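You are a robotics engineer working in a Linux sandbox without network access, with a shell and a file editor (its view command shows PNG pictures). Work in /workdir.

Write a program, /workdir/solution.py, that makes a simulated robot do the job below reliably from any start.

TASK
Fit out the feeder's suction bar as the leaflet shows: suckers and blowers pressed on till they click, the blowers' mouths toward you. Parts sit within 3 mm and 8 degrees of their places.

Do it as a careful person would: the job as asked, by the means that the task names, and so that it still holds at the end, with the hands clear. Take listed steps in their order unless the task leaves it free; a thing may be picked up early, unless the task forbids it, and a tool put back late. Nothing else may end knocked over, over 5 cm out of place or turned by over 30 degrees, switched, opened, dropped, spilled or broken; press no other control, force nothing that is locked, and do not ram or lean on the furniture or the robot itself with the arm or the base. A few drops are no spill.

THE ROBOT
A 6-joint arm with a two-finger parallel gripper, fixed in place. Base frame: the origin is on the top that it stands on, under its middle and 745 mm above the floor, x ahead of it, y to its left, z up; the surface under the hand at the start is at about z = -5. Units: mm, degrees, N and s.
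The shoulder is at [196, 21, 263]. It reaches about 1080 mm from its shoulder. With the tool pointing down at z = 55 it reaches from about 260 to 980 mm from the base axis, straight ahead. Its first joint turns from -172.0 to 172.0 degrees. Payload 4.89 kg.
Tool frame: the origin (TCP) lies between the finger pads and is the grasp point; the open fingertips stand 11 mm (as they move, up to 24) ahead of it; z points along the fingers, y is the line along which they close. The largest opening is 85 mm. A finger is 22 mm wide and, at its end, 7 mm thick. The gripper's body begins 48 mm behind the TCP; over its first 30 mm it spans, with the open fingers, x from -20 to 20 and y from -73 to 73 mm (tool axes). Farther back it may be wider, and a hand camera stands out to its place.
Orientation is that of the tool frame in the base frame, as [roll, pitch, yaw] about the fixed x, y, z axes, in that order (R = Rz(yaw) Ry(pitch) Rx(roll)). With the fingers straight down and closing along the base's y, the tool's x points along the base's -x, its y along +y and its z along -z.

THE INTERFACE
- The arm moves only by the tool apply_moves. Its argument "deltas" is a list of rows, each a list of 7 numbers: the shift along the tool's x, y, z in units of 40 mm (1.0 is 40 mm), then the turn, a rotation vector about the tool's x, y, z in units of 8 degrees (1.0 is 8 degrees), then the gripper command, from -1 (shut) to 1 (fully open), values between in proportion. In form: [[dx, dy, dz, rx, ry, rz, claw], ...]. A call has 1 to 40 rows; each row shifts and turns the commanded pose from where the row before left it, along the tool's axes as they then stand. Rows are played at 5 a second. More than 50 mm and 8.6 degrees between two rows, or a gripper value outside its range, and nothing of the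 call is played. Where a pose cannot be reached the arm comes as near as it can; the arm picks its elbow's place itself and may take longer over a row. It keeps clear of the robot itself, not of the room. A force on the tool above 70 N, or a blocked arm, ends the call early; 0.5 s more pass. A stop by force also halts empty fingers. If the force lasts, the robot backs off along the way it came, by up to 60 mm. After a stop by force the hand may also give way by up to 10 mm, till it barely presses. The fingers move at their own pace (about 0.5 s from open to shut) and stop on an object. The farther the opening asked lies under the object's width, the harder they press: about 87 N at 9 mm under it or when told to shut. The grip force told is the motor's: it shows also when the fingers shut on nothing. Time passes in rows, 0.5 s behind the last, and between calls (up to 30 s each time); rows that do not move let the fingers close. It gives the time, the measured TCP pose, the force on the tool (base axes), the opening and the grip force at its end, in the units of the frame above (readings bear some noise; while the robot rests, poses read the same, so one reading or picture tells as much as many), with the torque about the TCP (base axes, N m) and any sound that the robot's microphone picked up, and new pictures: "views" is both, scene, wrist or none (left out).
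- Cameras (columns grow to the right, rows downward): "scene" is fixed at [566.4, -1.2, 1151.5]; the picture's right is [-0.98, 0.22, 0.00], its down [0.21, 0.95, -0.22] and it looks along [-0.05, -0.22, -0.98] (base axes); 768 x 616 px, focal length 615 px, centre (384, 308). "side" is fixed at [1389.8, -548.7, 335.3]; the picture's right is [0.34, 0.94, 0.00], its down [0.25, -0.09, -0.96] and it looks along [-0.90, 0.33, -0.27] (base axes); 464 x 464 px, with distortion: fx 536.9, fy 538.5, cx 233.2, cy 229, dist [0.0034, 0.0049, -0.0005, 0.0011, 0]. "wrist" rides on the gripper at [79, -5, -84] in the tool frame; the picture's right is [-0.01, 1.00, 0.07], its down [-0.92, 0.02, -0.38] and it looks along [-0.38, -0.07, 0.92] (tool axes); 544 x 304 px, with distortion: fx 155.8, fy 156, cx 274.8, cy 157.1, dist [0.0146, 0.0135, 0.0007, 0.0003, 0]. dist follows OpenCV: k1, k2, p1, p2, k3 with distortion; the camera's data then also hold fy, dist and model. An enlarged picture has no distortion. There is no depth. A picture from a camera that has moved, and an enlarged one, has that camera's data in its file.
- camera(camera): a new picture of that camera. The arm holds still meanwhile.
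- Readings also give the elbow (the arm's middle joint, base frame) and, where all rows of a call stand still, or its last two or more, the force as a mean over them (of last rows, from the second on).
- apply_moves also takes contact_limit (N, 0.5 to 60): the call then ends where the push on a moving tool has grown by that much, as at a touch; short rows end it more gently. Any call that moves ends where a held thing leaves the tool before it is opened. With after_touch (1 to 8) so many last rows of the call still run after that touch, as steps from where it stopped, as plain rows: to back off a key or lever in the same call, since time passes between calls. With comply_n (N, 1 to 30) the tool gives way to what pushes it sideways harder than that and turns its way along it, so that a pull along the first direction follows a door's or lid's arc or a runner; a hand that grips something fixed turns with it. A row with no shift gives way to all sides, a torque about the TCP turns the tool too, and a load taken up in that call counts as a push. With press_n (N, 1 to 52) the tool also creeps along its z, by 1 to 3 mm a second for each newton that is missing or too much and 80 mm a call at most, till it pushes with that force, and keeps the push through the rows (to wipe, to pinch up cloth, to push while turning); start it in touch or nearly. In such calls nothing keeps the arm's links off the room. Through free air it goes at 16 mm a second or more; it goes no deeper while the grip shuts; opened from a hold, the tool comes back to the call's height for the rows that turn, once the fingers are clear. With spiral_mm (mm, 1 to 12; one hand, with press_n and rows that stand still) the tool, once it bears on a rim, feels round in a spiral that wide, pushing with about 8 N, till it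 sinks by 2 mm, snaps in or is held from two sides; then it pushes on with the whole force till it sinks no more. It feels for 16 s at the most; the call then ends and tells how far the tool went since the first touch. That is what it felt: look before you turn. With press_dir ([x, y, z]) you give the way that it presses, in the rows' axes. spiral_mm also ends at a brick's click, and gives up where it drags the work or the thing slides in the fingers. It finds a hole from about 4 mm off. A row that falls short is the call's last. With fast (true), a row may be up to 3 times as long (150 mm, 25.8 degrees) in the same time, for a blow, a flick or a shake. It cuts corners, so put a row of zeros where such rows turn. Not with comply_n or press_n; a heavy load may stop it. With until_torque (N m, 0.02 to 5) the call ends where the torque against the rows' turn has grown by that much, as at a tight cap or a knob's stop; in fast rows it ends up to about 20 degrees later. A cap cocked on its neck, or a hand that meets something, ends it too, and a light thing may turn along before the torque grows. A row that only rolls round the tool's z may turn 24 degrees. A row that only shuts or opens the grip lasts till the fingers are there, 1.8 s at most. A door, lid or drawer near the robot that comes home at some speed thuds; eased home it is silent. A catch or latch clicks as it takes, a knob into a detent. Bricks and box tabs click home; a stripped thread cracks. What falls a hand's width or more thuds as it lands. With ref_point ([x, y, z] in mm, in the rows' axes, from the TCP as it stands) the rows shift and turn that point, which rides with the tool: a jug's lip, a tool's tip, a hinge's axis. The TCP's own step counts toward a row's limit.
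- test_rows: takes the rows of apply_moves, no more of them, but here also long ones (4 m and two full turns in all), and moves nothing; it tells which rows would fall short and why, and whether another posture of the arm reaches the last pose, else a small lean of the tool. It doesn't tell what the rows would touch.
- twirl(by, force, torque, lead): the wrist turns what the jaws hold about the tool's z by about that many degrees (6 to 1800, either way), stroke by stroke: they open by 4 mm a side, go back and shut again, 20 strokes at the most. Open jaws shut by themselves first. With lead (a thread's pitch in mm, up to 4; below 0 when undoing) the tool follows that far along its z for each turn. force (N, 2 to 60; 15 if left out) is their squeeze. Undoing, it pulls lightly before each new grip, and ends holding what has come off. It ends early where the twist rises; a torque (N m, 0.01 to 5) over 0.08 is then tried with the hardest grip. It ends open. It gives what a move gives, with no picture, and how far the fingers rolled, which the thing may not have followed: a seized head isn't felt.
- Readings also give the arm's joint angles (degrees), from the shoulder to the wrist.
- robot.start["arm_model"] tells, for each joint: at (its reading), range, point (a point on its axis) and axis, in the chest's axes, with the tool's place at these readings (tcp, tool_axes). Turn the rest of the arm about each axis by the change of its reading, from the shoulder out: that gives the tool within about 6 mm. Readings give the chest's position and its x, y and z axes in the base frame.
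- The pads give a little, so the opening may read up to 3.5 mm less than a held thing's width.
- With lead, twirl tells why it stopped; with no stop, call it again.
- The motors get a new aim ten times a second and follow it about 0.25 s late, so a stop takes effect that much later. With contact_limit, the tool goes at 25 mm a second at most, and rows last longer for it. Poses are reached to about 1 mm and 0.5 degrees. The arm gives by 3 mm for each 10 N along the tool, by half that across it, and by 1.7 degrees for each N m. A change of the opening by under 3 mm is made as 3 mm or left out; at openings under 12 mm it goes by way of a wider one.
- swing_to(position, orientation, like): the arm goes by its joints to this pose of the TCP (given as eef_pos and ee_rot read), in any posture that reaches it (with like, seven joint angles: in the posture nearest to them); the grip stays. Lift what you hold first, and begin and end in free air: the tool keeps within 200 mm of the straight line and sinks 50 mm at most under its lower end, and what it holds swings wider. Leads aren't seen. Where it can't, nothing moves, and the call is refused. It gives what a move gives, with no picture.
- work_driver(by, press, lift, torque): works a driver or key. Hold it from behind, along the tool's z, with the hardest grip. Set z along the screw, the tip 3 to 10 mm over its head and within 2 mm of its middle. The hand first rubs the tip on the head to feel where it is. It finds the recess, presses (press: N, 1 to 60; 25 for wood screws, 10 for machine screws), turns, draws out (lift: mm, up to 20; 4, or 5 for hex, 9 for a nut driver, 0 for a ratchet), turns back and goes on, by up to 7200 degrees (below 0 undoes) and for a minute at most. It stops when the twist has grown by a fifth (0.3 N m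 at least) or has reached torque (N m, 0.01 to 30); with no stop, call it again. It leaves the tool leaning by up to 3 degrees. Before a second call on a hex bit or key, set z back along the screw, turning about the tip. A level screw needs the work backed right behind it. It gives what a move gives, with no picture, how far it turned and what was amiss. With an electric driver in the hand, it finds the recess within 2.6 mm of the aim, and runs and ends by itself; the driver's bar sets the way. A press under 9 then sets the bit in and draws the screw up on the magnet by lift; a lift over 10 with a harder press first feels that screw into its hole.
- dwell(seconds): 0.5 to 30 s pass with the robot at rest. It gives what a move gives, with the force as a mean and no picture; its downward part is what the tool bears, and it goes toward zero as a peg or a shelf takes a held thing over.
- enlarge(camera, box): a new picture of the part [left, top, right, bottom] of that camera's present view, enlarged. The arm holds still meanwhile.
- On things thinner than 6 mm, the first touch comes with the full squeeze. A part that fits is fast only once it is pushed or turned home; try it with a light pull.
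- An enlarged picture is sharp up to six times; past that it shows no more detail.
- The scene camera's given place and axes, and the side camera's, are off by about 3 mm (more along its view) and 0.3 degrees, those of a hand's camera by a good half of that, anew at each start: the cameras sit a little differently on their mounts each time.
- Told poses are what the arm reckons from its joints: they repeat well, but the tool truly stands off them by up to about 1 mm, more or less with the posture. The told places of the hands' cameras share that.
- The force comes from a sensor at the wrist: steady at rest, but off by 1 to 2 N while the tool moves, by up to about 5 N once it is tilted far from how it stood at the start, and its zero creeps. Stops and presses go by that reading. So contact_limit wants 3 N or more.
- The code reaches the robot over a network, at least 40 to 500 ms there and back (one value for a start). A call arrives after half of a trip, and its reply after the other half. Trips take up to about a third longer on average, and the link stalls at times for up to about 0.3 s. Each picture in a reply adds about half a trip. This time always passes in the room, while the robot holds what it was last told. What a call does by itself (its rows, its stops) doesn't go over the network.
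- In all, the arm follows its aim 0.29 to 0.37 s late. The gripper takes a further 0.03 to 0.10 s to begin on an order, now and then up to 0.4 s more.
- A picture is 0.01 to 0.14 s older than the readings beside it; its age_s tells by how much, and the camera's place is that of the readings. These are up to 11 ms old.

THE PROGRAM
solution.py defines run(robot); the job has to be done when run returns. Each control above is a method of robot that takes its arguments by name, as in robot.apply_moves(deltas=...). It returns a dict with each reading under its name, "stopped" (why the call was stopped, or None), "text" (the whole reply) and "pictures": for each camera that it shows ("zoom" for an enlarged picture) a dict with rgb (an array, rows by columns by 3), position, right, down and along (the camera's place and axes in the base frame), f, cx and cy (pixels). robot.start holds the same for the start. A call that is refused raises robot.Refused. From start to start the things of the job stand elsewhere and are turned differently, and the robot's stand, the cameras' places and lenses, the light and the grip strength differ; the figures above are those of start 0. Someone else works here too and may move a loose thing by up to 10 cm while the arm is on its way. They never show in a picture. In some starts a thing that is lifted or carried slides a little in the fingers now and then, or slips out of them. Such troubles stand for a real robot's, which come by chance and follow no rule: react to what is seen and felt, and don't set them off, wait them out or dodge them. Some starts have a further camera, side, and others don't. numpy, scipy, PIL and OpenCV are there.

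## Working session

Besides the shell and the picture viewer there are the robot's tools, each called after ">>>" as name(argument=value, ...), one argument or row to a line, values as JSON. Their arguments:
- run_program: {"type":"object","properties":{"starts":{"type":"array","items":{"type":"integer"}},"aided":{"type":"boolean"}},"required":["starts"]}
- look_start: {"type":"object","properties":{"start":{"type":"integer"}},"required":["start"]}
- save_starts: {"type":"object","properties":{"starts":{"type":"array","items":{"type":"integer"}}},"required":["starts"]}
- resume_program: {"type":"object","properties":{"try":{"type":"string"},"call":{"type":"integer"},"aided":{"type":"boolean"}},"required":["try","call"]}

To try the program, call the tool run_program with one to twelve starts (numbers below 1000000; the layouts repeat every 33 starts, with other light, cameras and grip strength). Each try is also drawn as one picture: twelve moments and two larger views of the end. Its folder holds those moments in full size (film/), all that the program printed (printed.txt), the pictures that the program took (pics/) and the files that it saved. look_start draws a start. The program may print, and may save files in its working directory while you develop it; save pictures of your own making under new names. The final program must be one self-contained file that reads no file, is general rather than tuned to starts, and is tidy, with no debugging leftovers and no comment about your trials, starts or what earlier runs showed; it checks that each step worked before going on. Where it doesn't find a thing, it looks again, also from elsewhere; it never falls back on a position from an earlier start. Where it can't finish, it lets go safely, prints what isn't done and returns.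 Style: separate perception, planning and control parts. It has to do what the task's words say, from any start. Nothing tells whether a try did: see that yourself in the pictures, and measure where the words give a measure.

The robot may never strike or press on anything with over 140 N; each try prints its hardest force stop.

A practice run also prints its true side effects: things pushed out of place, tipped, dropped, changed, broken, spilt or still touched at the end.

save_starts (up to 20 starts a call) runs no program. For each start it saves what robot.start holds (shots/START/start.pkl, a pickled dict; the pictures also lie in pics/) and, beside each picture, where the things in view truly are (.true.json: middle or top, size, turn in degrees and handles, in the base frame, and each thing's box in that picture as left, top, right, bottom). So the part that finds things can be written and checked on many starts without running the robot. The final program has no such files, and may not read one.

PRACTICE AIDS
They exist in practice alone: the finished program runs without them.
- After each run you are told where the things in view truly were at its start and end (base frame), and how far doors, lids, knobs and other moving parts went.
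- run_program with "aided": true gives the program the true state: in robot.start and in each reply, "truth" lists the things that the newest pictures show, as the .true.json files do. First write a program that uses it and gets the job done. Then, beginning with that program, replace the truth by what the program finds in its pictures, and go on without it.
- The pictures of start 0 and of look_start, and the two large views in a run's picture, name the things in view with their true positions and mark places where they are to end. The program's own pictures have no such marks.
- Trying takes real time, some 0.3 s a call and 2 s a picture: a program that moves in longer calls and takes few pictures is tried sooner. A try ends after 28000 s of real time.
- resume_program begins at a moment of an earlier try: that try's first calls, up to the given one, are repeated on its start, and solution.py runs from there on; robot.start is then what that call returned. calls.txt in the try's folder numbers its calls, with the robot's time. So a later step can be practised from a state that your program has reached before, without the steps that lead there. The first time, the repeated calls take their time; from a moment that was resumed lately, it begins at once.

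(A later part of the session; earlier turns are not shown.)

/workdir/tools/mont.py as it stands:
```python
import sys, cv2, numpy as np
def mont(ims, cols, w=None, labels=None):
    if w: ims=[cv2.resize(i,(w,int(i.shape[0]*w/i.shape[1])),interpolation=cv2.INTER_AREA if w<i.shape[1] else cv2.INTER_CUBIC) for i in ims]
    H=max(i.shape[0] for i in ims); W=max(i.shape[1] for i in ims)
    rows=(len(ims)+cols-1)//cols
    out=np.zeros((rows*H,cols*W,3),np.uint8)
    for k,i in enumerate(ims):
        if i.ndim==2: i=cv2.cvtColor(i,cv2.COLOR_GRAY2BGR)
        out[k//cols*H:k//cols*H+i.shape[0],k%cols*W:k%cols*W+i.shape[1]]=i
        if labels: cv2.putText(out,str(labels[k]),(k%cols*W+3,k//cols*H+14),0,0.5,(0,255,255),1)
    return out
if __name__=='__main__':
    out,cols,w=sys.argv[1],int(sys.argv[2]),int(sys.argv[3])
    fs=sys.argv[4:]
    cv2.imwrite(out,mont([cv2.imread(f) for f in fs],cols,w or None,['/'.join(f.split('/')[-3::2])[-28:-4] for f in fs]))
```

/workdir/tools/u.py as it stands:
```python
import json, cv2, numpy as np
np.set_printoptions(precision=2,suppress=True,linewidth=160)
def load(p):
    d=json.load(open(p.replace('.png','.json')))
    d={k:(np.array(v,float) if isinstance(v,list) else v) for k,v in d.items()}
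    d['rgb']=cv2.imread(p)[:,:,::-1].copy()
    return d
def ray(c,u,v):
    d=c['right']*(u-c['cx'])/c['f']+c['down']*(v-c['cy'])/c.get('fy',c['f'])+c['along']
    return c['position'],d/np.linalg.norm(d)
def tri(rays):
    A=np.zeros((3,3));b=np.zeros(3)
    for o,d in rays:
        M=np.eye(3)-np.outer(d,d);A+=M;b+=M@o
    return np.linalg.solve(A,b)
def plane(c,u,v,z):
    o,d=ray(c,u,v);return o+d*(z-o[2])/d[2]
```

View /tmp/a.png

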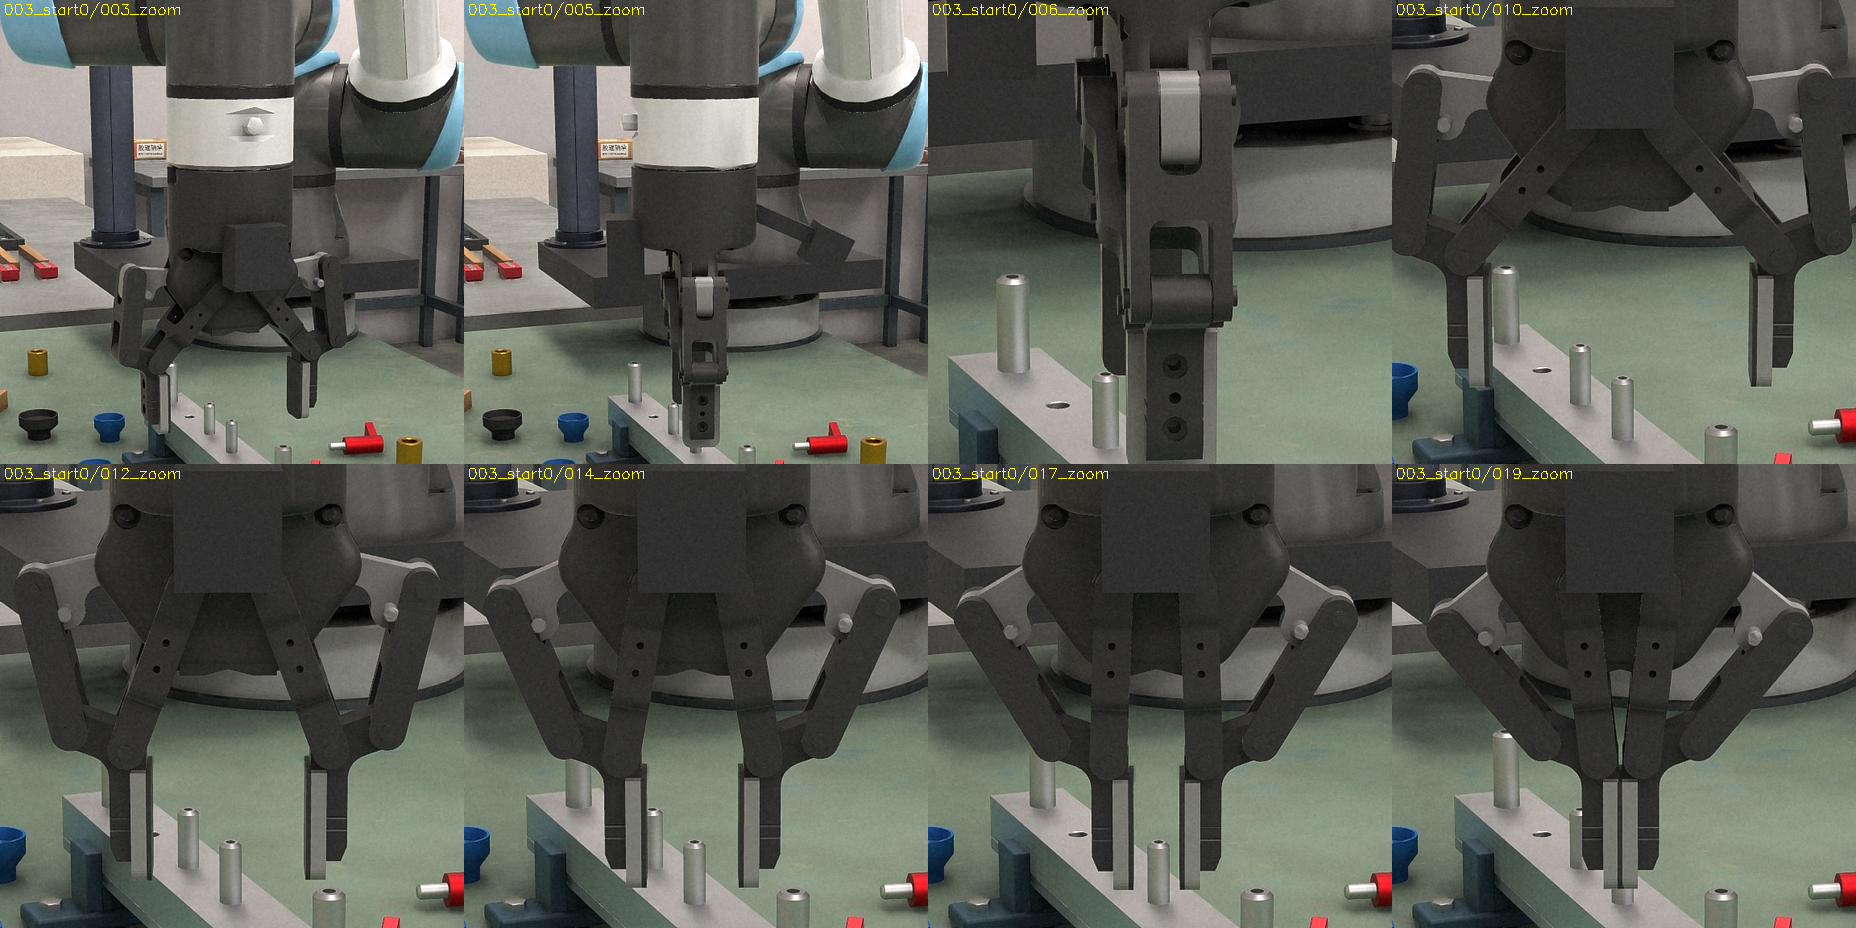

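View /tmp/b.png

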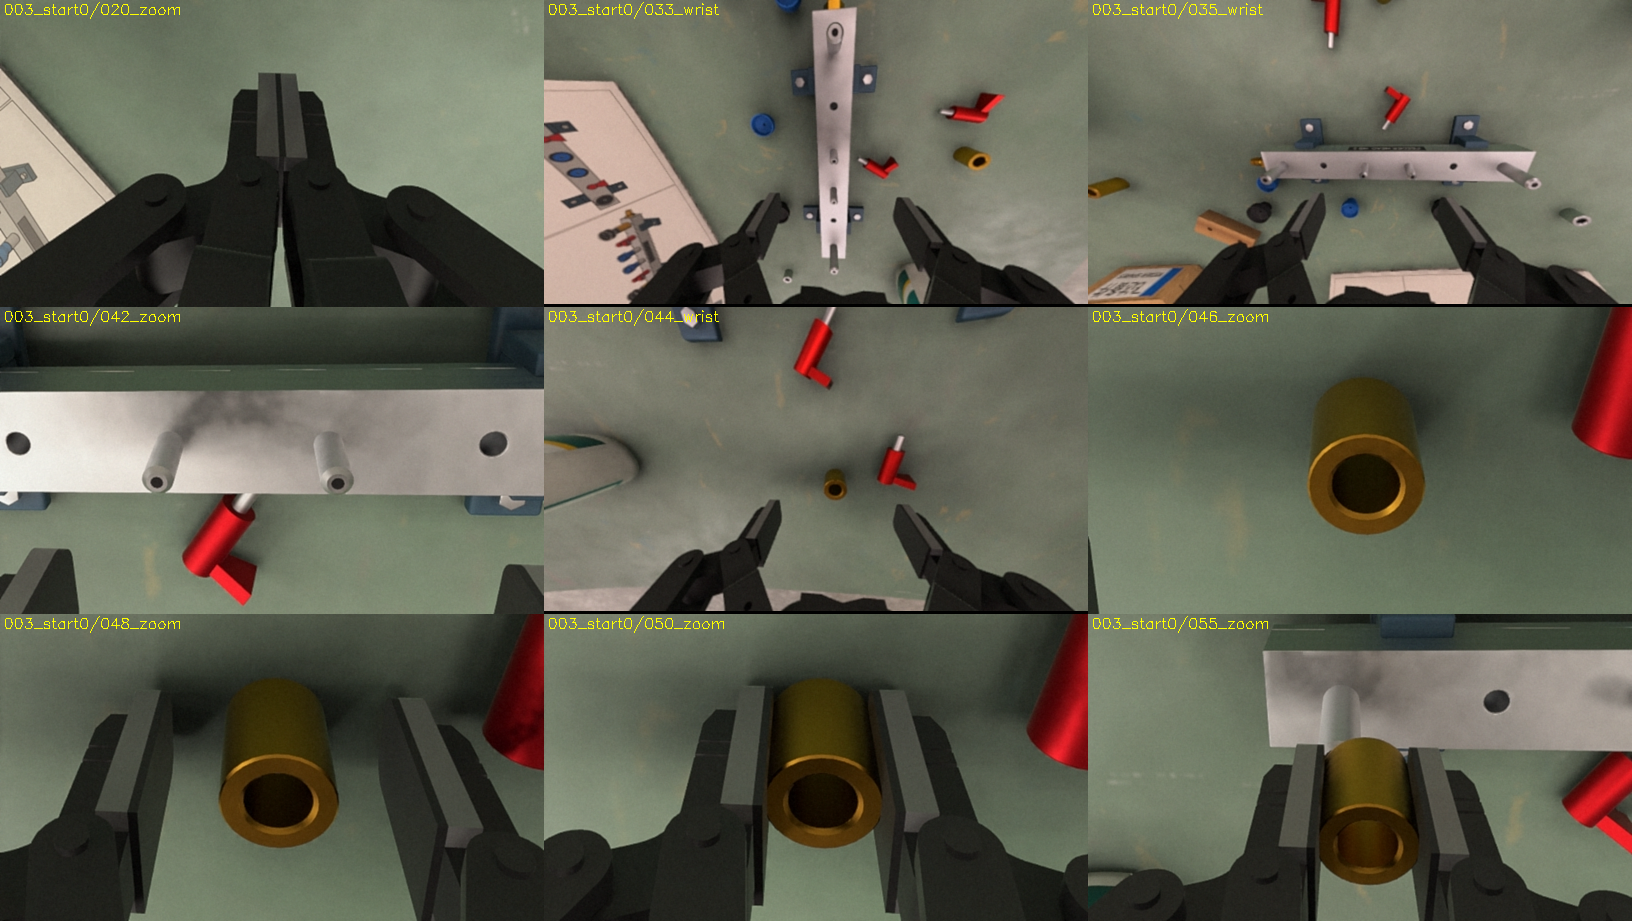

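```bash
cd /workdir && python3 - <<'EOF'
import sys; sys.path.insert(0,'tools')
from u import *
from mont import mont
from scipy.optimize import least_squares
P='runs/003_start0/pics/'
F=np.array([[654.74,-247.53,73.6],[605.12,-248.1,38.76],[555.64,-248.93,63.57],[506.2,-249.61,63.73],[456.67,-250.59,38.87],[406.98,-251.57,73.19]])+[-3,0,0]
def proj(c,X,t=np.zeros(3)):
    R=np.c_[c['right'],c['down'],c['along']]
    d=(X-c['position'])@R-t
    K=np.array([[c['f'],0,c['cx']-.5],[0,c.get('fy',c['f']),c['cy']-.5],[0,0,1]])
    return cv2.projectPoints(d.reshape(-1,3),np.zeros(3),np.zeros(3),K,c.get('dist',np.zeros(5)))[0].reshape(-1,2)
obs=[];ims=[]
for n in ('033_wrist','035_wrist','036_wrist','041_wrist','042_zoom','055_zoom'):
    c=load(P+n+'.png');k=c['f']/156
    up=6 if k<2 else 1
    g=cv2.resize(c['rgb'].mean(2).astype(np.float32),None,fx=up,fy=up,interpolation=cv2.INTER_CUBIC)
    for i,uv in enumerate(proj(c,F)):
        sg=(2.5 if i in(1,4) else 1.3)*up*k
        bh=cv2.morphologyEx(g,cv2.MORPH_BLACKHAT,cv2.getStructuringElement(2,(int(sg*4.5)|1,)*2))
        d=cv2.GaussianBlur(bh,(0,0),sg*.6)
        u,v=((uv+.5)*up-.5).astype(int);r=int(5*up*k)
        if v<r or v>g.shape[0]-r or u<0 or u>g.shape[1] or (n[:3]=='055' and i!=1): continue
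        u0=max(u-r,0);w=d[v-r:v+r,u0:u+r];y,x=np.unravel_index(w.argmax(),w.shape)
        q=(np.array([x+u0,y+v-r])+.5)/up-.5
        obs.append((c,i,q,n))
def pts(p):
    a=(2.5-np.arange(6))*p[4]
    return np.c_[p[0]+a*np.cos(p[3]),p[1]+a*np.sin(p[3]),p[2]+np.array([p[5],0,p[6],p[6],0,p[5]])]
def res(p):
    X=pts(p);return np.r_[np.concatenate([proj(c,X[i],p[7:10])[0]-q for c,i,q,n in obs]),p[7:10]/8]
r=least_squares(res,[528,-250,39,0.016,49.4,35,25,0,0,0],loss='cauchy',f_scale=.4)
print(r.x,np.degrees(r.x[3]));print(pts(r.x));print(r.fun[:-3].reshape(-1,2).T)
EOF
```

```text
[ 529.7  -250.23   34.56    0.02   51.82   35.53   25.02   -1.44   -0.79   -0.22] 1.3064849814953707
[[ 659.2  -247.28   70.09]
 [ 607.4  -248.46   34.56]
 [ 555.6  -249.64   59.58]
 [ 503.79 -250.82   59.58]
 [ 451.99 -252.     34.56]
 [ 400.19 -253.18   70.09]]
[[ -3.48  -0.02  -0.06   2.26   0.12  -4.77   3.13  -0.08  -0.94   5.38  -3.22  -3.92  -2.44   0.03   0.16   1.35  -0.05  -0.31  -0.12   3.05   3.9    2.65
    6.22   8.55  11.79  14.42  19.41  23.06  -0.01]
 [ -0.24  -3.32   5.58   0.35  -5.59   0.09  -1.63  -0.9    4.39   1.8    0.27  -2.64 -15.82  -0.04  -0.54   2.82   4.17   4.94  -2.57  -1.07   3.11  -5.45
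   -0.14   0.41  -4.44  -1.46   0.04  -0.06   0.22]]
```

```bash
cd /workdir && cat >> tools/u.py <<'EOF'
def proj(c,X):
    R=np.c_[c['right'],c['down'],c['along']]
    d=(X-c['position'])@R
    return np.stack([c['cx']-.5+c['f']*d[...,0]/d[...,2],c['cy']-.5+c['f']*d[...,1]/d[...,2]],-1)
def rect(c,o,ex,ey,xr,yr,ppm,grid=5,gain=1):
    xs=np.arange(xr[0],xr[1],1/ppm);ys=np.arange(yr[1],yr[0],-1/ppm)
    X=np.array(o)+xs[None,:,None]*np.array(ex)+ys[:,None,None]*np.array(ey)
    uv=proj(c,X).astype(np.float32)
    im=cv2.remap(np.ascontiguousarray(c['rgb'][:,:,::-1]),uv,None,cv2.INTER_CUBIC)
    im=np.clip(im*float(gain),0,255).astype(np.uint8)
    ov=im.copy()
    for x in range(int(np.ceil(xr[0]/grid))*grid,int(xr[1]),grid):
        u=int(round((x-xr[0])*ppm));cv2.line(ov,(u,0),(u,9999),(0,255,255),1)
    for y in range(int(np.ceil(yr[0]/grid))*grid,int(yr[1]),grid):
        v=int(round((yr[1]-y)*ppm));cv2.line(ov,(0,v),(9999,v),(0,255,255),1)
    im=cv2.addWeighted(im,.8,ov,.2,0)
    for x in range(int(np.ceil(xr[0]/grid))*grid,int(xr[1]),grid): cv2.putText(im,str(x),(int((x-xr[0])*ppm)+1,10),0,.35,(255,255,255))
    for y in range(int(np.ceil(yr[0]/grid))*grid,int(yr[1]),grid): cv2.putText(im,str(y),(0,int((yr[1]-y)*ppm)-1),0,.35,(255,255,255))
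    return im
EOF
python3 - <<'EOF'
import sys; sys.path.insert(0,'tools')
from u import *
from mont import mont
P='runs/002_start0/pics/'
a=load(P+'007_zoom.png');b=load(P+'011_zoom.png');d=load(P+'008_zoom.png');e=load(P+'010_zoom.png')
ex=-np.array([np.cos(.0163),np.sin(.0163),0]);ey=np.cross([0,0,1],ex)
top=rect(a,[530.9,-249.4,38.8],ex,ey,(-160,180),(-55,55),5.4,10,1.2)
ims=[]
for o in ([629,-336,-5],[488,-339,-5]):
    v=np.array(o)-b['position'];v[2]=0;v/=np.linalg.norm(v)
    ims.append(rect(b,o,np.cross(v,[0,0,1]),[0,0,1],(-23,23),(-8,32),10,5,1.8))
t=np.radians(-9);ex2=np.array([np.cos(t),np.sin(t),0])
ims.append(rect(d,[471,-104,4],ex2,np.cross([0,0,1],ex2),(-30,30),(-28,28),7.6,5,1.2))
ims.append(rect(e,[530.9+147,-249.4+2.4,-5],-ey,[0,0,1],(-45,45),(0,85),5.1,5,1.2))
m=mont(ims,4)
cv2.imwrite('/tmp/a.png',mont([top,m],1))
EOF
```

```text
(no output)
```

View /tmp/a.png

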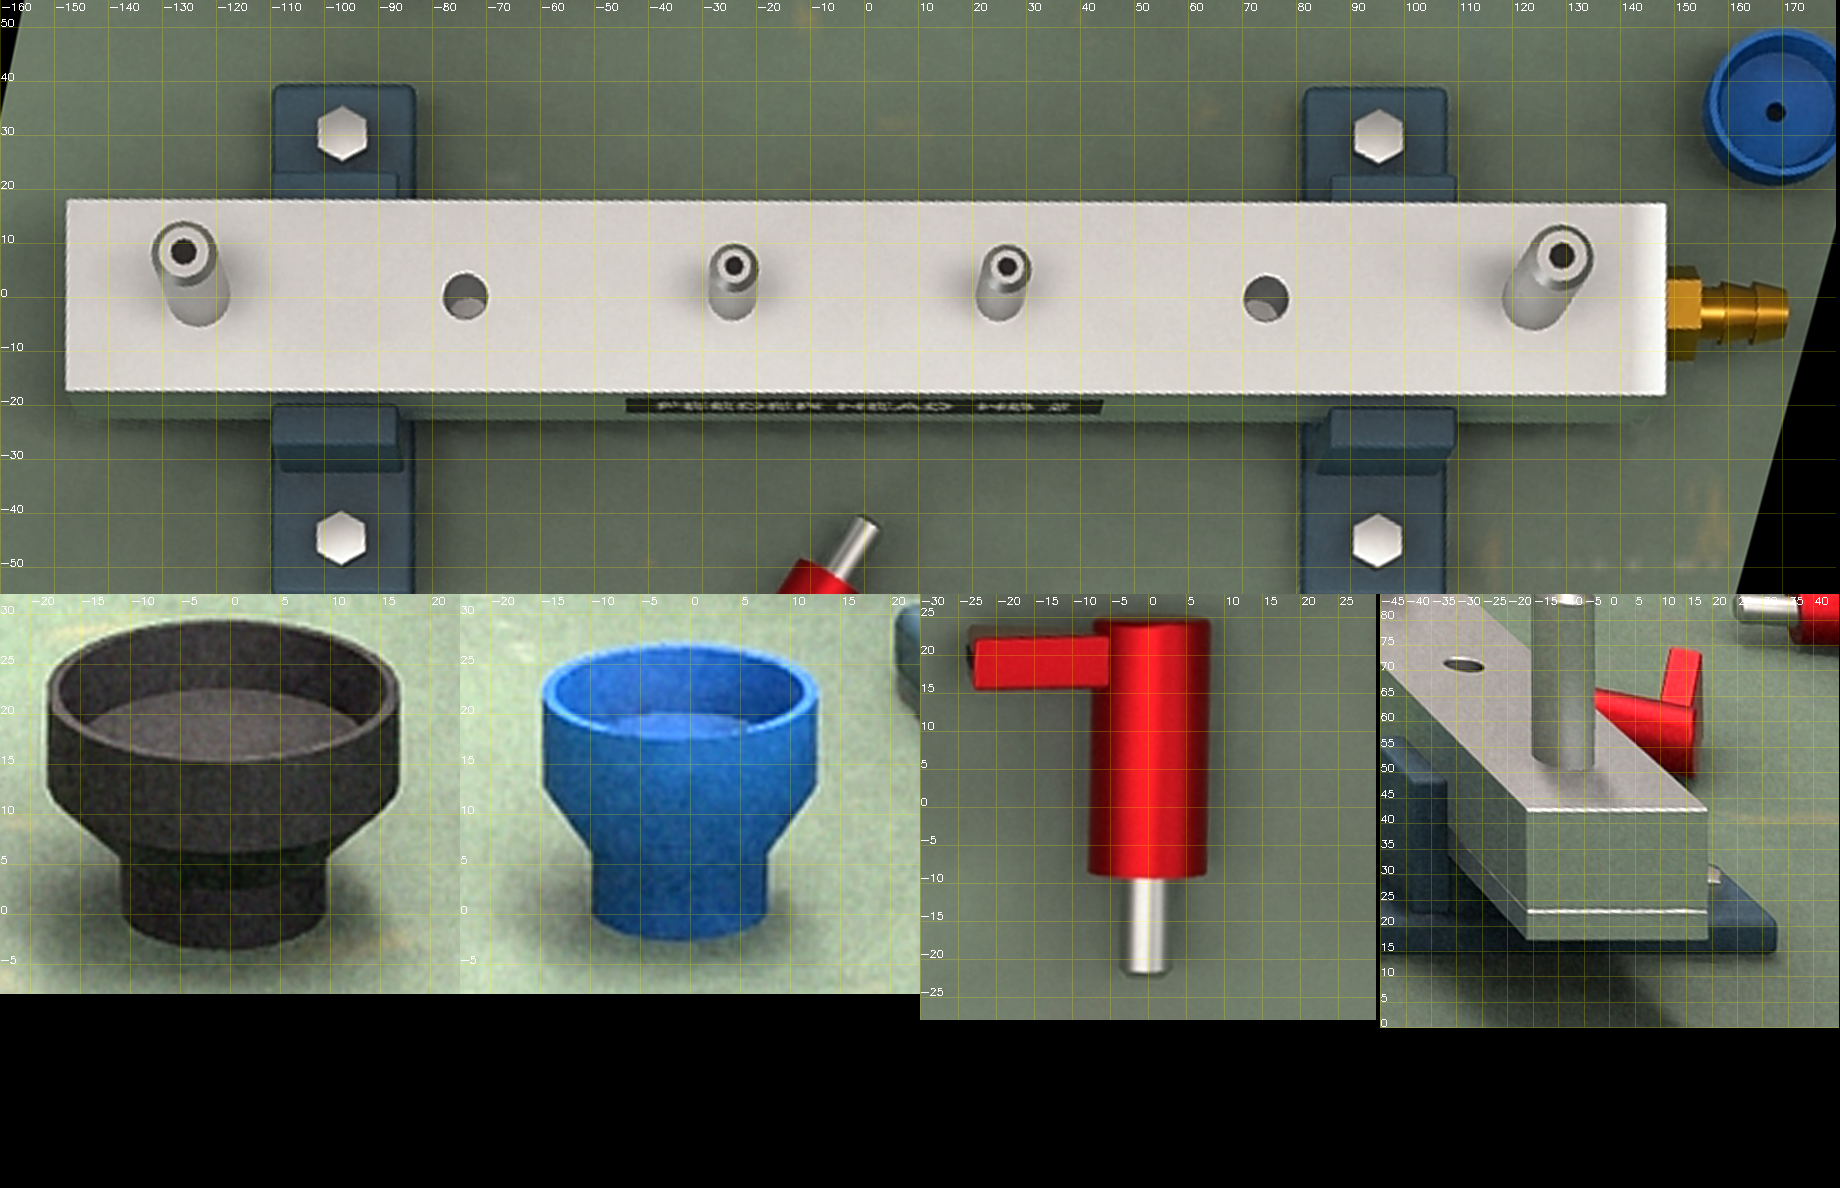

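```bash
cd /workdir && python3 - <<'EOF'
import sys; sys.path.insert(0,'tools')
from u import *
from mont import mont
ims=[]
for i,(x,y),(lx,ly) in ((2,(410,250),(530,130)),(3,(320,225),(310,80)),(4,(297,272),(330,105)),(14,(270,268),(130,130)),(15,(305,270),(270,150)),(9,(380,222),(310,125))):
    im=cv2.imread(f'shots/{i}/pics/000_scene.png')
    for (a,b) in ((x,y),(lx,ly)):
        a=int(a*1.2);b=max(int(b*1.2),100)
        ims.append(cv2.resize(im[b-100:b+100,a-125:a+125],None,fx=1.8,fy=1.8,interpolation=cv2.INTER_CUBIC))
cv2.imwrite('/tmp/a.png',mont(ims,4))
EOF
```

```text
(no output)
```

View /tmp/a.png

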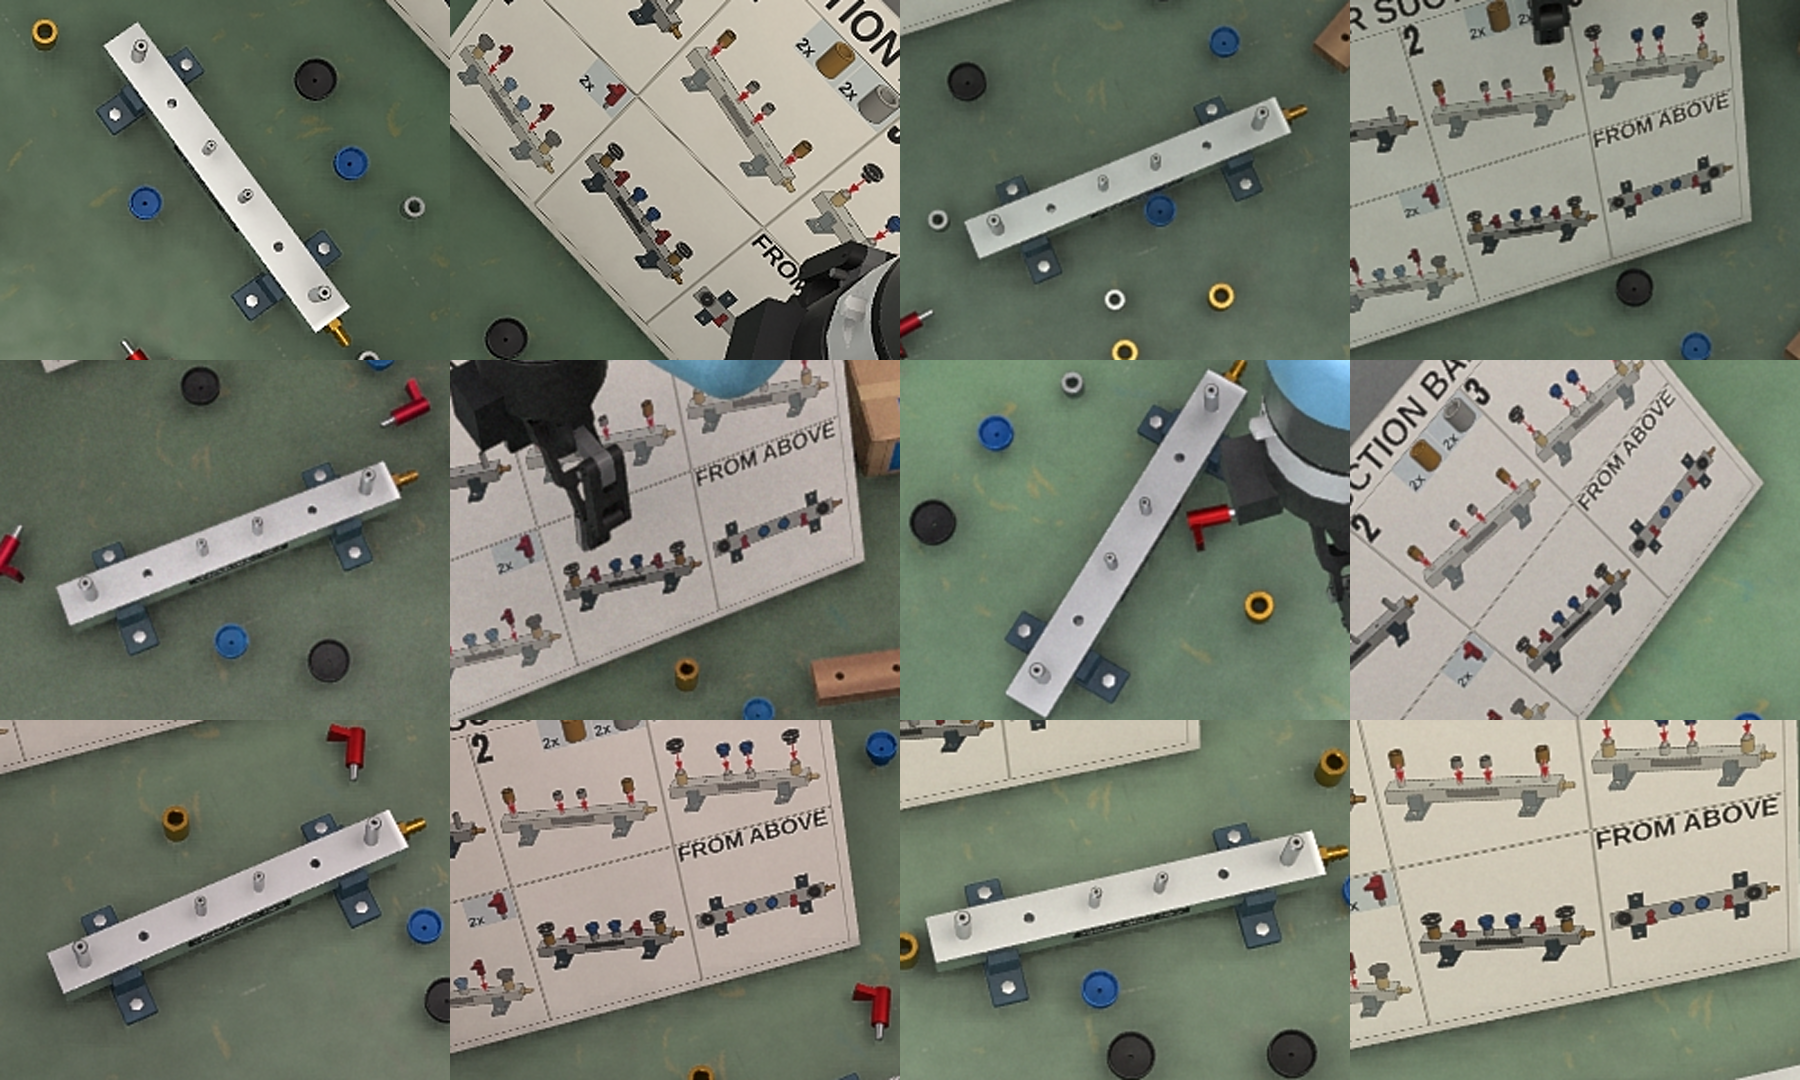

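```bash
cd /workdir && mkdir -p src && cat > src/00_head.py <<'EOF'
"""Fit out the feeder's suction bar: sleeves first, then suckers, then blowers.

The file has four parts: models (parts, bar, arm), perception, planning and control.
Lengths are in mm, angles in degrees, forces in N; poses are 4 x 4 matrices in the base frame.
"""
import itertools
from dataclasses import dataclass
from functools import cached_property, lru_cache

import cv2
import numpy as np
from scipy import ndimage
from scipy.optimize import least_squares
from scipy.spatial.transform import Rotation

# ======================================================================================
# Models
# ======================================================================================

X, Y, Z = np.eye(3)


def shift(vector):
    pose = np.eye(4)
    pose[:3, 3] = vector
    return pose


def turn(rotation_vector):
    pose = np.eye(4)
    pose[:3, :3] = cv2.Rodrigues(np.radians(np.asarray(rotation_vector, float)))[0]
    return pose


def inverse(pose):
    result = np.eye(4)
    result[:3, :3] = pose[:3, :3].T
    result[:3, 3] = -pose[:3, 3] @ pose[:3, :3]
    return result


def apply(pose, points):
    return np.asarray(points, float) @ pose[:3, :3].T + pose[:3, 3]


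def unit(vectors):
    return vectors / np.maximum(np.linalg.norm(vectors, axis=-1, keepdims=True), 1e-12)


def wrap(angle):
    return (angle + 180.0) % 360.0 - 180.0


def azimuth(vector):
    return np.degrees(np.arctan2(vector[1], vector[0]))


def angle_between(a, b):
    return np.degrees(np.arccos(np.clip(unit(a) @ unit(b), -1, 1)))


def rotation_between(a, b):
    """Rotation vector, in the axes of pose a, that leads to pose b."""
    return Rotation.from_matrix(a[:3, :3].T @ b[:3, :3]).as_rotvec(degrees=True)


def hand_pose(position, yaw, lean=0.0):
    """Fingers down, the camera's side toward yaw; a lean above zero lifts the camera's side."""
    return shift(position) @ turn(Z * yaw) @ turn(X * 180) @ turn(Y * lean)


def line_of_poses(start, end, step, angle_step=8.0):
    """Poses from start (left out) to end, along a straight line and about one axis."""
    way, twist = end[:3, 3] - start[:3, 3], rotation_between(start, end)
    count = int(np.ceil(max(np.linalg.norm(way) / step, np.linalg.norm(twist) / angle_step, 1)))
    return [shift(way * k / count) @ start @ turn(twist * k / count) for k in range(1, count + 1)]


def circle(centre, radius, count):
    """A level circle as a contour: rows of a point and the tangent there."""
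    a = np.linspace(0, 2 * np.pi, count, endpoint=False)
    out = np.c_[np.cos(a), np.sin(a), 0 * a]
    return np.c_[np.asarray(centre, float) + radius * out, np.cross(Z, out)]


def segment(a, b, spacing):
    """A straight edge as a contour."""
    a, b = np.asarray(a, float), np.asarray(b, float)
    count = max(int(np.linalg.norm(b - a) / spacing), 1)
    t = (np.arange(count)[:, None] + 0.5) / count
    return np.c_[a + t * (b - a), np.tile(unit(b - a), (count, 1))]


def scaled(pose, scale):
    return pose @ np.diag([scale, scale, scale, 1.0])


class Box:
    """A solid between two corners, given in the axes of a pose."""

    def __init__(self, pose, corner, opposite):
        corner, opposite = np.asarray(corner, float), np.asarray(opposite, float)
        self.pose = pose @ shift((corner + opposite) / 2)
        self.half = np.abs(opposite - corner) / 2

    def distance(self, points):
        excess = np.abs(apply(inverse(self.pose), points)) - self.half
        return np.linalg.norm(np.maximum(excess, 0), axis=-1) + np.minimum(excess.max(-1), 0)

    def hides(self, eye, points):
        to_box = inverse(self.pose)
        start = apply(to_box, eye)
        way = apply(to_box, points) - start + 1e-9
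        a, b = (-self.half - start) / way, (self.half - start) / way
        enter, leave = np.minimum(a, b).max(-1), np.maximum(a, b).min(-1)
        return (enter < leave) & (enter < 1) & (leave > 0)


EOF
cat > src/20_view.py <<'EOF'
# ======================================================================================
# Perception
# ======================================================================================


class View:
    """One picture with its camera; offset corrects the camera's place, in its own axes."""

    def __init__(self, picture, offset=(0.0, 0.0, 0.0), blockers=()):
        self.rgb = np.asarray(picture["rgb"])
        self.size = np.array(self.rgb.shape[1::-1])
        self.axes = np.column_stack([picture["right"], picture["down"], picture["along"]])
        self.eye = np.asarray(picture["position"], float) + self.axes @ offset
        self.focal = np.array([picture["f"], picture.get("fy", picture["f"])], float)
        self.centre = np.array([picture["cx"], picture["cy"]]) - 0.5
        self.dist = picture.get("dist")
        self.blockers = list(blockers)

    def project(self, points):
        local = (np.asarray(points, float) - self.eye) @ self.axes
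        flat = np.clip(local[..., :2] / np.maximum(local[..., 2:], 1e-3), -50, 50)
        if self.dist is not None:
            k1, k2, p1, p2, k3 = self.dist
            x, y = flat[..., 0], flat[..., 1]
            r2 = np.minimum(x * x + y * y, 1.3 * np.sum((self.size / 2 / self.focal) ** 2))
            gain = 1 + r2 * (k1 + r2 * (k2 + r2 * k3))
            flat = np.stack([x * gain + 2 * p1 * x * y + p2 * (r2 + 2 * x * x),
                             y * gain + 2 * p2 * x * y + p1 * (r2 + 2 * y * y)], -1)
        return flat * self.focal + self.centre

    def on_level(self, pixels, z):
        """Where the rays through these pixels meet the level plane at height z."""
        flat = (np.asarray(pixels, float) - self.centre) / self.focal
        if self.dist is not None:
            flat = cv2.undistortPoints(flat.reshape(-1, 1, 2), np.eye(3),
                                       np.asarray(self.dist, float)).reshape(flat.shape)
        rays = flat @ self.axes[:, :2].T + self.axes[:, 2]
        return self.eye + rays * (z - self.eye[2]) / np.minimum(rays[..., 2:], -1e-3)

    def pixels_per_mm(self, point):
        return self.focal[0] / max((point - self.eye) @ self.axes[:, 2], 1.0)

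    def shows(self, points, border=2):
        pixels = self.project(points)
        shown = np.all((pixels > border) & (pixels < self.size - 1 - border), -1)
        for box in self.blockers:
            shown &= ~box.hides(self.eye, points)
        return shown

    def trace(self, pose, contour):
        """Pixels and unit normals of a contour that stands at a pose."""
        pixels = self.project(apply(pose, contour[:, :3]))
        along = unit(self.project(apply(pose, contour[:, :3] + 0.1 * contour[:, 3:])) - pixels)
        return pixels, np.c_[-along[:, 1], along[:, 0]]

    @cached_property
    def tone(self):
        """Logarithmic colours, in which an edge's contrast does not depend on the light."""
        return cv2.GaussianBlur(np.log(self.rgb.astype(np.float32) + 40), (0, 0), 0.8)

    @cached_property
    def gradients(self):
        gx, gy = (cv2.Scharr(self.tone, cv2.CV_32F, *order, scale=1 / 32) for order in ((1, 0), (0, 1)))
        return (gx * gx).sum(2), (gx * gy).sum(2), (gy * gy).sum(2)

    @cached_property
    def grain(self):
        """Typical gradient where there is no edge."""
        xx, _, yy = self.gradients
        return max(float(np.sqrt(np.median(xx + yy))), 0.003)

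    @cached_property
    def edge_field(self):
        """Edge direction as cosine and sine of twice its angle, fading to zero on plain ground."""
        xx, xy, yy = self.gradients
        return np.dstack([xx - yy, 2 * xy]) / (xx + yy + (4 * self.grain) ** 2)[..., None]


def sample(image, pixels):
    """Bilinear values of an image at an array of pixels."""
    flat = np.asarray(pixels, np.float32).reshape(-1, 2)
    rows = np.pad(flat, ((0, -len(flat) % 1024), (0, 0))).reshape(-1, 1024, 2)
    values = cv2.remap(image, rows, None, cv2.INTER_LINEAR, borderMode=cv2.BORDER_REPLICATE)
    return values.reshape(-1, *image.shape[2:])[:len(flat)].reshape(pixels.shape[:-1] + image.shape[2:])


def best_shift(view, pose, contour, shifts, blur):
    """The shift of a pose that lays its contour best on edges of the same direction, and its score."""
    _, normals = view.trace(pose, contour)
    wanted = np.c_[normals[:, 0] ** 2 - normals[:, 1] ** 2, 2 * normals[:, 0] * normals[:, 1]]
    field = cv2.GaussianBlur(view.edge_field, (0, 0), max(blur * view.pixels_per_mm(pose[:3, 3]), 0.5))
    pixels = view.project(apply(pose, contour[:, :3]) + shifts[:, None])
    scores = (sample(field, pixels) * wanted).sum(2).mean(1)
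    return shifts[scores.argmax()], scores.max()


def lattice(*axes):
    """All sums of steps along some directions, each given as (direction, reach, step)."""
    runs = [np.arange(-(reach // step), reach // step + 1)[:, None] * step * direction
            for direction, reach, step in axes]
    return np.array([sum(steps) for steps in itertools.product(*runs)])


def find_edges(view, pixels, normals, reach):
    """Distance along each normal to the likeliest edge, and a weight for that edge's clearness."""
    count = int(np.ceil(reach)) + 2
    offsets = np.arange(-count, count + 1)
    tones = sample(view.tone, pixels[:, None] + offsets[:, None] * normals[:, None])
    slope = np.linalg.norm(tones[:, 2:] - tones[:, :-2], axis=2) / 2
    before, middle, after = slope[:, :-2], slope[:, 1:-1], slope[:, 2:]
    clear = middle ** 2 / (middle ** 2 + (4 * view.grain) ** 2)
    merit = clear * np.sqrt(middle) * np.exp(-(offsets[2:-2] / reach) ** 2)
    merit *= (middle >= before) & (middle > after)
    pick = np.arange(len(pixels)), merit.argmax(1)
    bend = np.maximum(2 * middle[pick] - before[pick] - after[pick], 1e-9)
    found = offsets[2:-2][pick[1]] + np.clip((after[pick] - before[pick]) / (2 * bend), -0.5, 0.5)
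    return found, clear[pick] * (merit[pick] > 0)


def fit_contours(views, contour_in, pose_in, spreads, reaches):
    """Fit parameters so that contours lie on the edges in some views.

    pose_in(parameters, view) places the model, contour_in(pose, view) gives what is visible of it.
    The parameters start at zero and are expected within their spreads. Edges are sought within
    each of the reaches in turn. Returns the parameters and the share of contour found on an edge.
    """
    spreads = np.asarray(spreads, float)
    parameters, support = np.zeros(len(spreads)), 0.0
    for reach in reaches:
        matches = []
        for view in views:
            pose = pose_in(parameters, view)
            contour = contour_in(pose, view)
            if len(contour) >= 12:
                density = view.pixels_per_mm(apply(pose, contour[:, :3].mean(0)))
                pixels, normals = view.trace(pose, contour)
                found, weights = find_edges(view, pixels, normals, max(reach * density, 2.0))
                matches.append((view, contour[:, :3], pixels + found[:, None] * normals,
                                normals / density, weights))
        if not matches:
            return parameters, 0.0

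        def misses(values):
            return np.concatenate([((view.project(apply(pose_in(values, view), points)) - goals) * across).sum(1)
                                   for view, points, goals, across, _ in matches])

        weights = np.concatenate([match[-1] for match in matches])
        parameters = least_squares(lambda values: np.r_[misses(values) * weights, 0.2 * values / spreads],
                                   parameters, loss="cauchy", f_scale=max(reach / 4, 0.3 / density),
                                   x_scale=spreads, max_nfev=12).x
        support = np.mean(weights * (np.abs(misses(parameters)) < max(0.35, 0.8 / density)))
    return parameters, support


EOF
cat > src/12_bar.py <<'EOF'
@dataclass(frozen=True)
class Seat:
    """A place on the bar: a stem with its bore, or a hole (height zero)."""
    x: float
    height: float
    radius: float
    bore: float


OUTER_STEMS = (Seat(-125, 35, 6.0, 2.4), Seat(125, 35, 6.0, 2.4))
INNER_STEMS = (Seat(-25, 25, 4.5, 1.8), Seat(25, 25, 4.5, 1.8))
HOLES = (Seat(-75, 0, 0.0, 4.2), Seat(75, 0, 0.0, 4.2))
SEATS = OUTER_STEMS + INNER_STEMS + HOLES
BAR_HALF_LENGTH, BAR_HALF_WIDTH, BAR_HEIGHT = 150.0, 18.0, 44.0


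def bar_contour():
    """The edges of the bar's top face, its holes and the bores of its stems."""
    corners = [(sx * BAR_HALF_LENGTH, sy * BAR_HALF_WIDTH, 0) for sx, sy in ((1, 1), (-1, 1), (-1, -1), (1, -1))]
    edges = [segment(corners[k - 1], corners[k], 8 if k % 2 else 3) for k in range(4)]
    return np.vstack(edges + [circle((seat.x, 0, seat.height), seat.bore, 20) for seat in SEATS])


EOF
cat > tools/ld.py <<'EOF'
import glob,sys,time,pickle
sys.path.insert(0,'/workdir/tools')
from u import load,rect
from mont import mont
for _f in sorted(glob.glob('/workdir/src/*.py')): exec(compile(open(_f).read(),_f,'exec'))
np.set_printoptions(precision=2,suppress=True,linewidth=170)
def draw(view,pts,up=2,col=(0,255,0),im=None,gain=1.0):
    if im is None: im=cv2.resize(np.clip(view.rgb[:,:,::-1]*gain,0,255).astype(np.uint8),None,fx=up,fy=up,interpolation=cv2.INTER_CUBIC)
    for u,v in (view.project(pts)+.5)*up-.5:
        if 0<=u<im.shape[1]-1 and 0<=v<im.shape[0]-1: im[int(round(v)),int(round(u))]=col
    return im
EOF
python3 - <<'EOF'
exec(open('tools/ld.py').read())
P='runs/003_start0/pics/'
V=[View(load(P+n+'.png')) for n in ('033_wrist','035_wrist','036_wrist','041_wrist','042_zoom','055_zoom')]
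base=shift([530.9,-249.4,38.8])@turn(Z*180.93);C=bar_contour()
for v in V: print(best_shift(v,scaled(base,.988),C[v.shows(apply(base,C[:,:3]))],lattice((X,8,1),(Y,8,1),(Z,6,2)),1))
base=shift([-3,-1,0])@base
pf=lambda p,v:scaled(shift(p[:3]-v.axes@p[5:8])@base@turn(Z*p[3]),.988+p[4])
p,s=fit_contours(V,lambda T,v:C[v.shows(apply(T,C[:,:3]))],pf,[5,5,5,1,.02,2,2,2],[3,2,1,1])
print(p,.988+p[4],s,V[0].axes@p[5:]);T=scaled(shift(p[:3])@base@turn(Z*p[3]),.988+p[4]);print(apply(T,[(q.x,0,q.height) for q in SEATS]),azimuth(T[:3,0]))
cv2.imwrite('/tmp/a.png',mont([draw(v,apply(pf(p,v),C[:,:3]),1.7) for v in V],2))
EOF
```

```text
(array([7., 0., 2.]), np.float64(0.5951054575879098))
(array([8., 1., 2.]), np.float64(0.5270045268319046))
(array([ 8., -2.,  0.]), np.float64(0.5831698677157547))
(array([ 7., -1.,  0.]), np.float64(0.5482237691252047))
(array([ 7., -1.,  0.]), np.float64(0.3667502918083265))
(array([ 6., -1.,  0.]), np.float64(0.30197354442302965))
[ 2.84  0.05  0.94  0.42  0.01 -1.36  0.62  0.6 ] 0.9934552162503376 0.31665263 [ 0.79 -1.39 -0.22]
[[ 654.88 -247.43   74.51]
 [ 406.59 -253.27   74.51]
 [ 555.57 -249.76   64.58]
 [ 505.91 -250.93   64.58]
 [ 605.23 -248.59   39.74]
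 [ 456.25 -252.1    39.74]] -178.6516456589778
```

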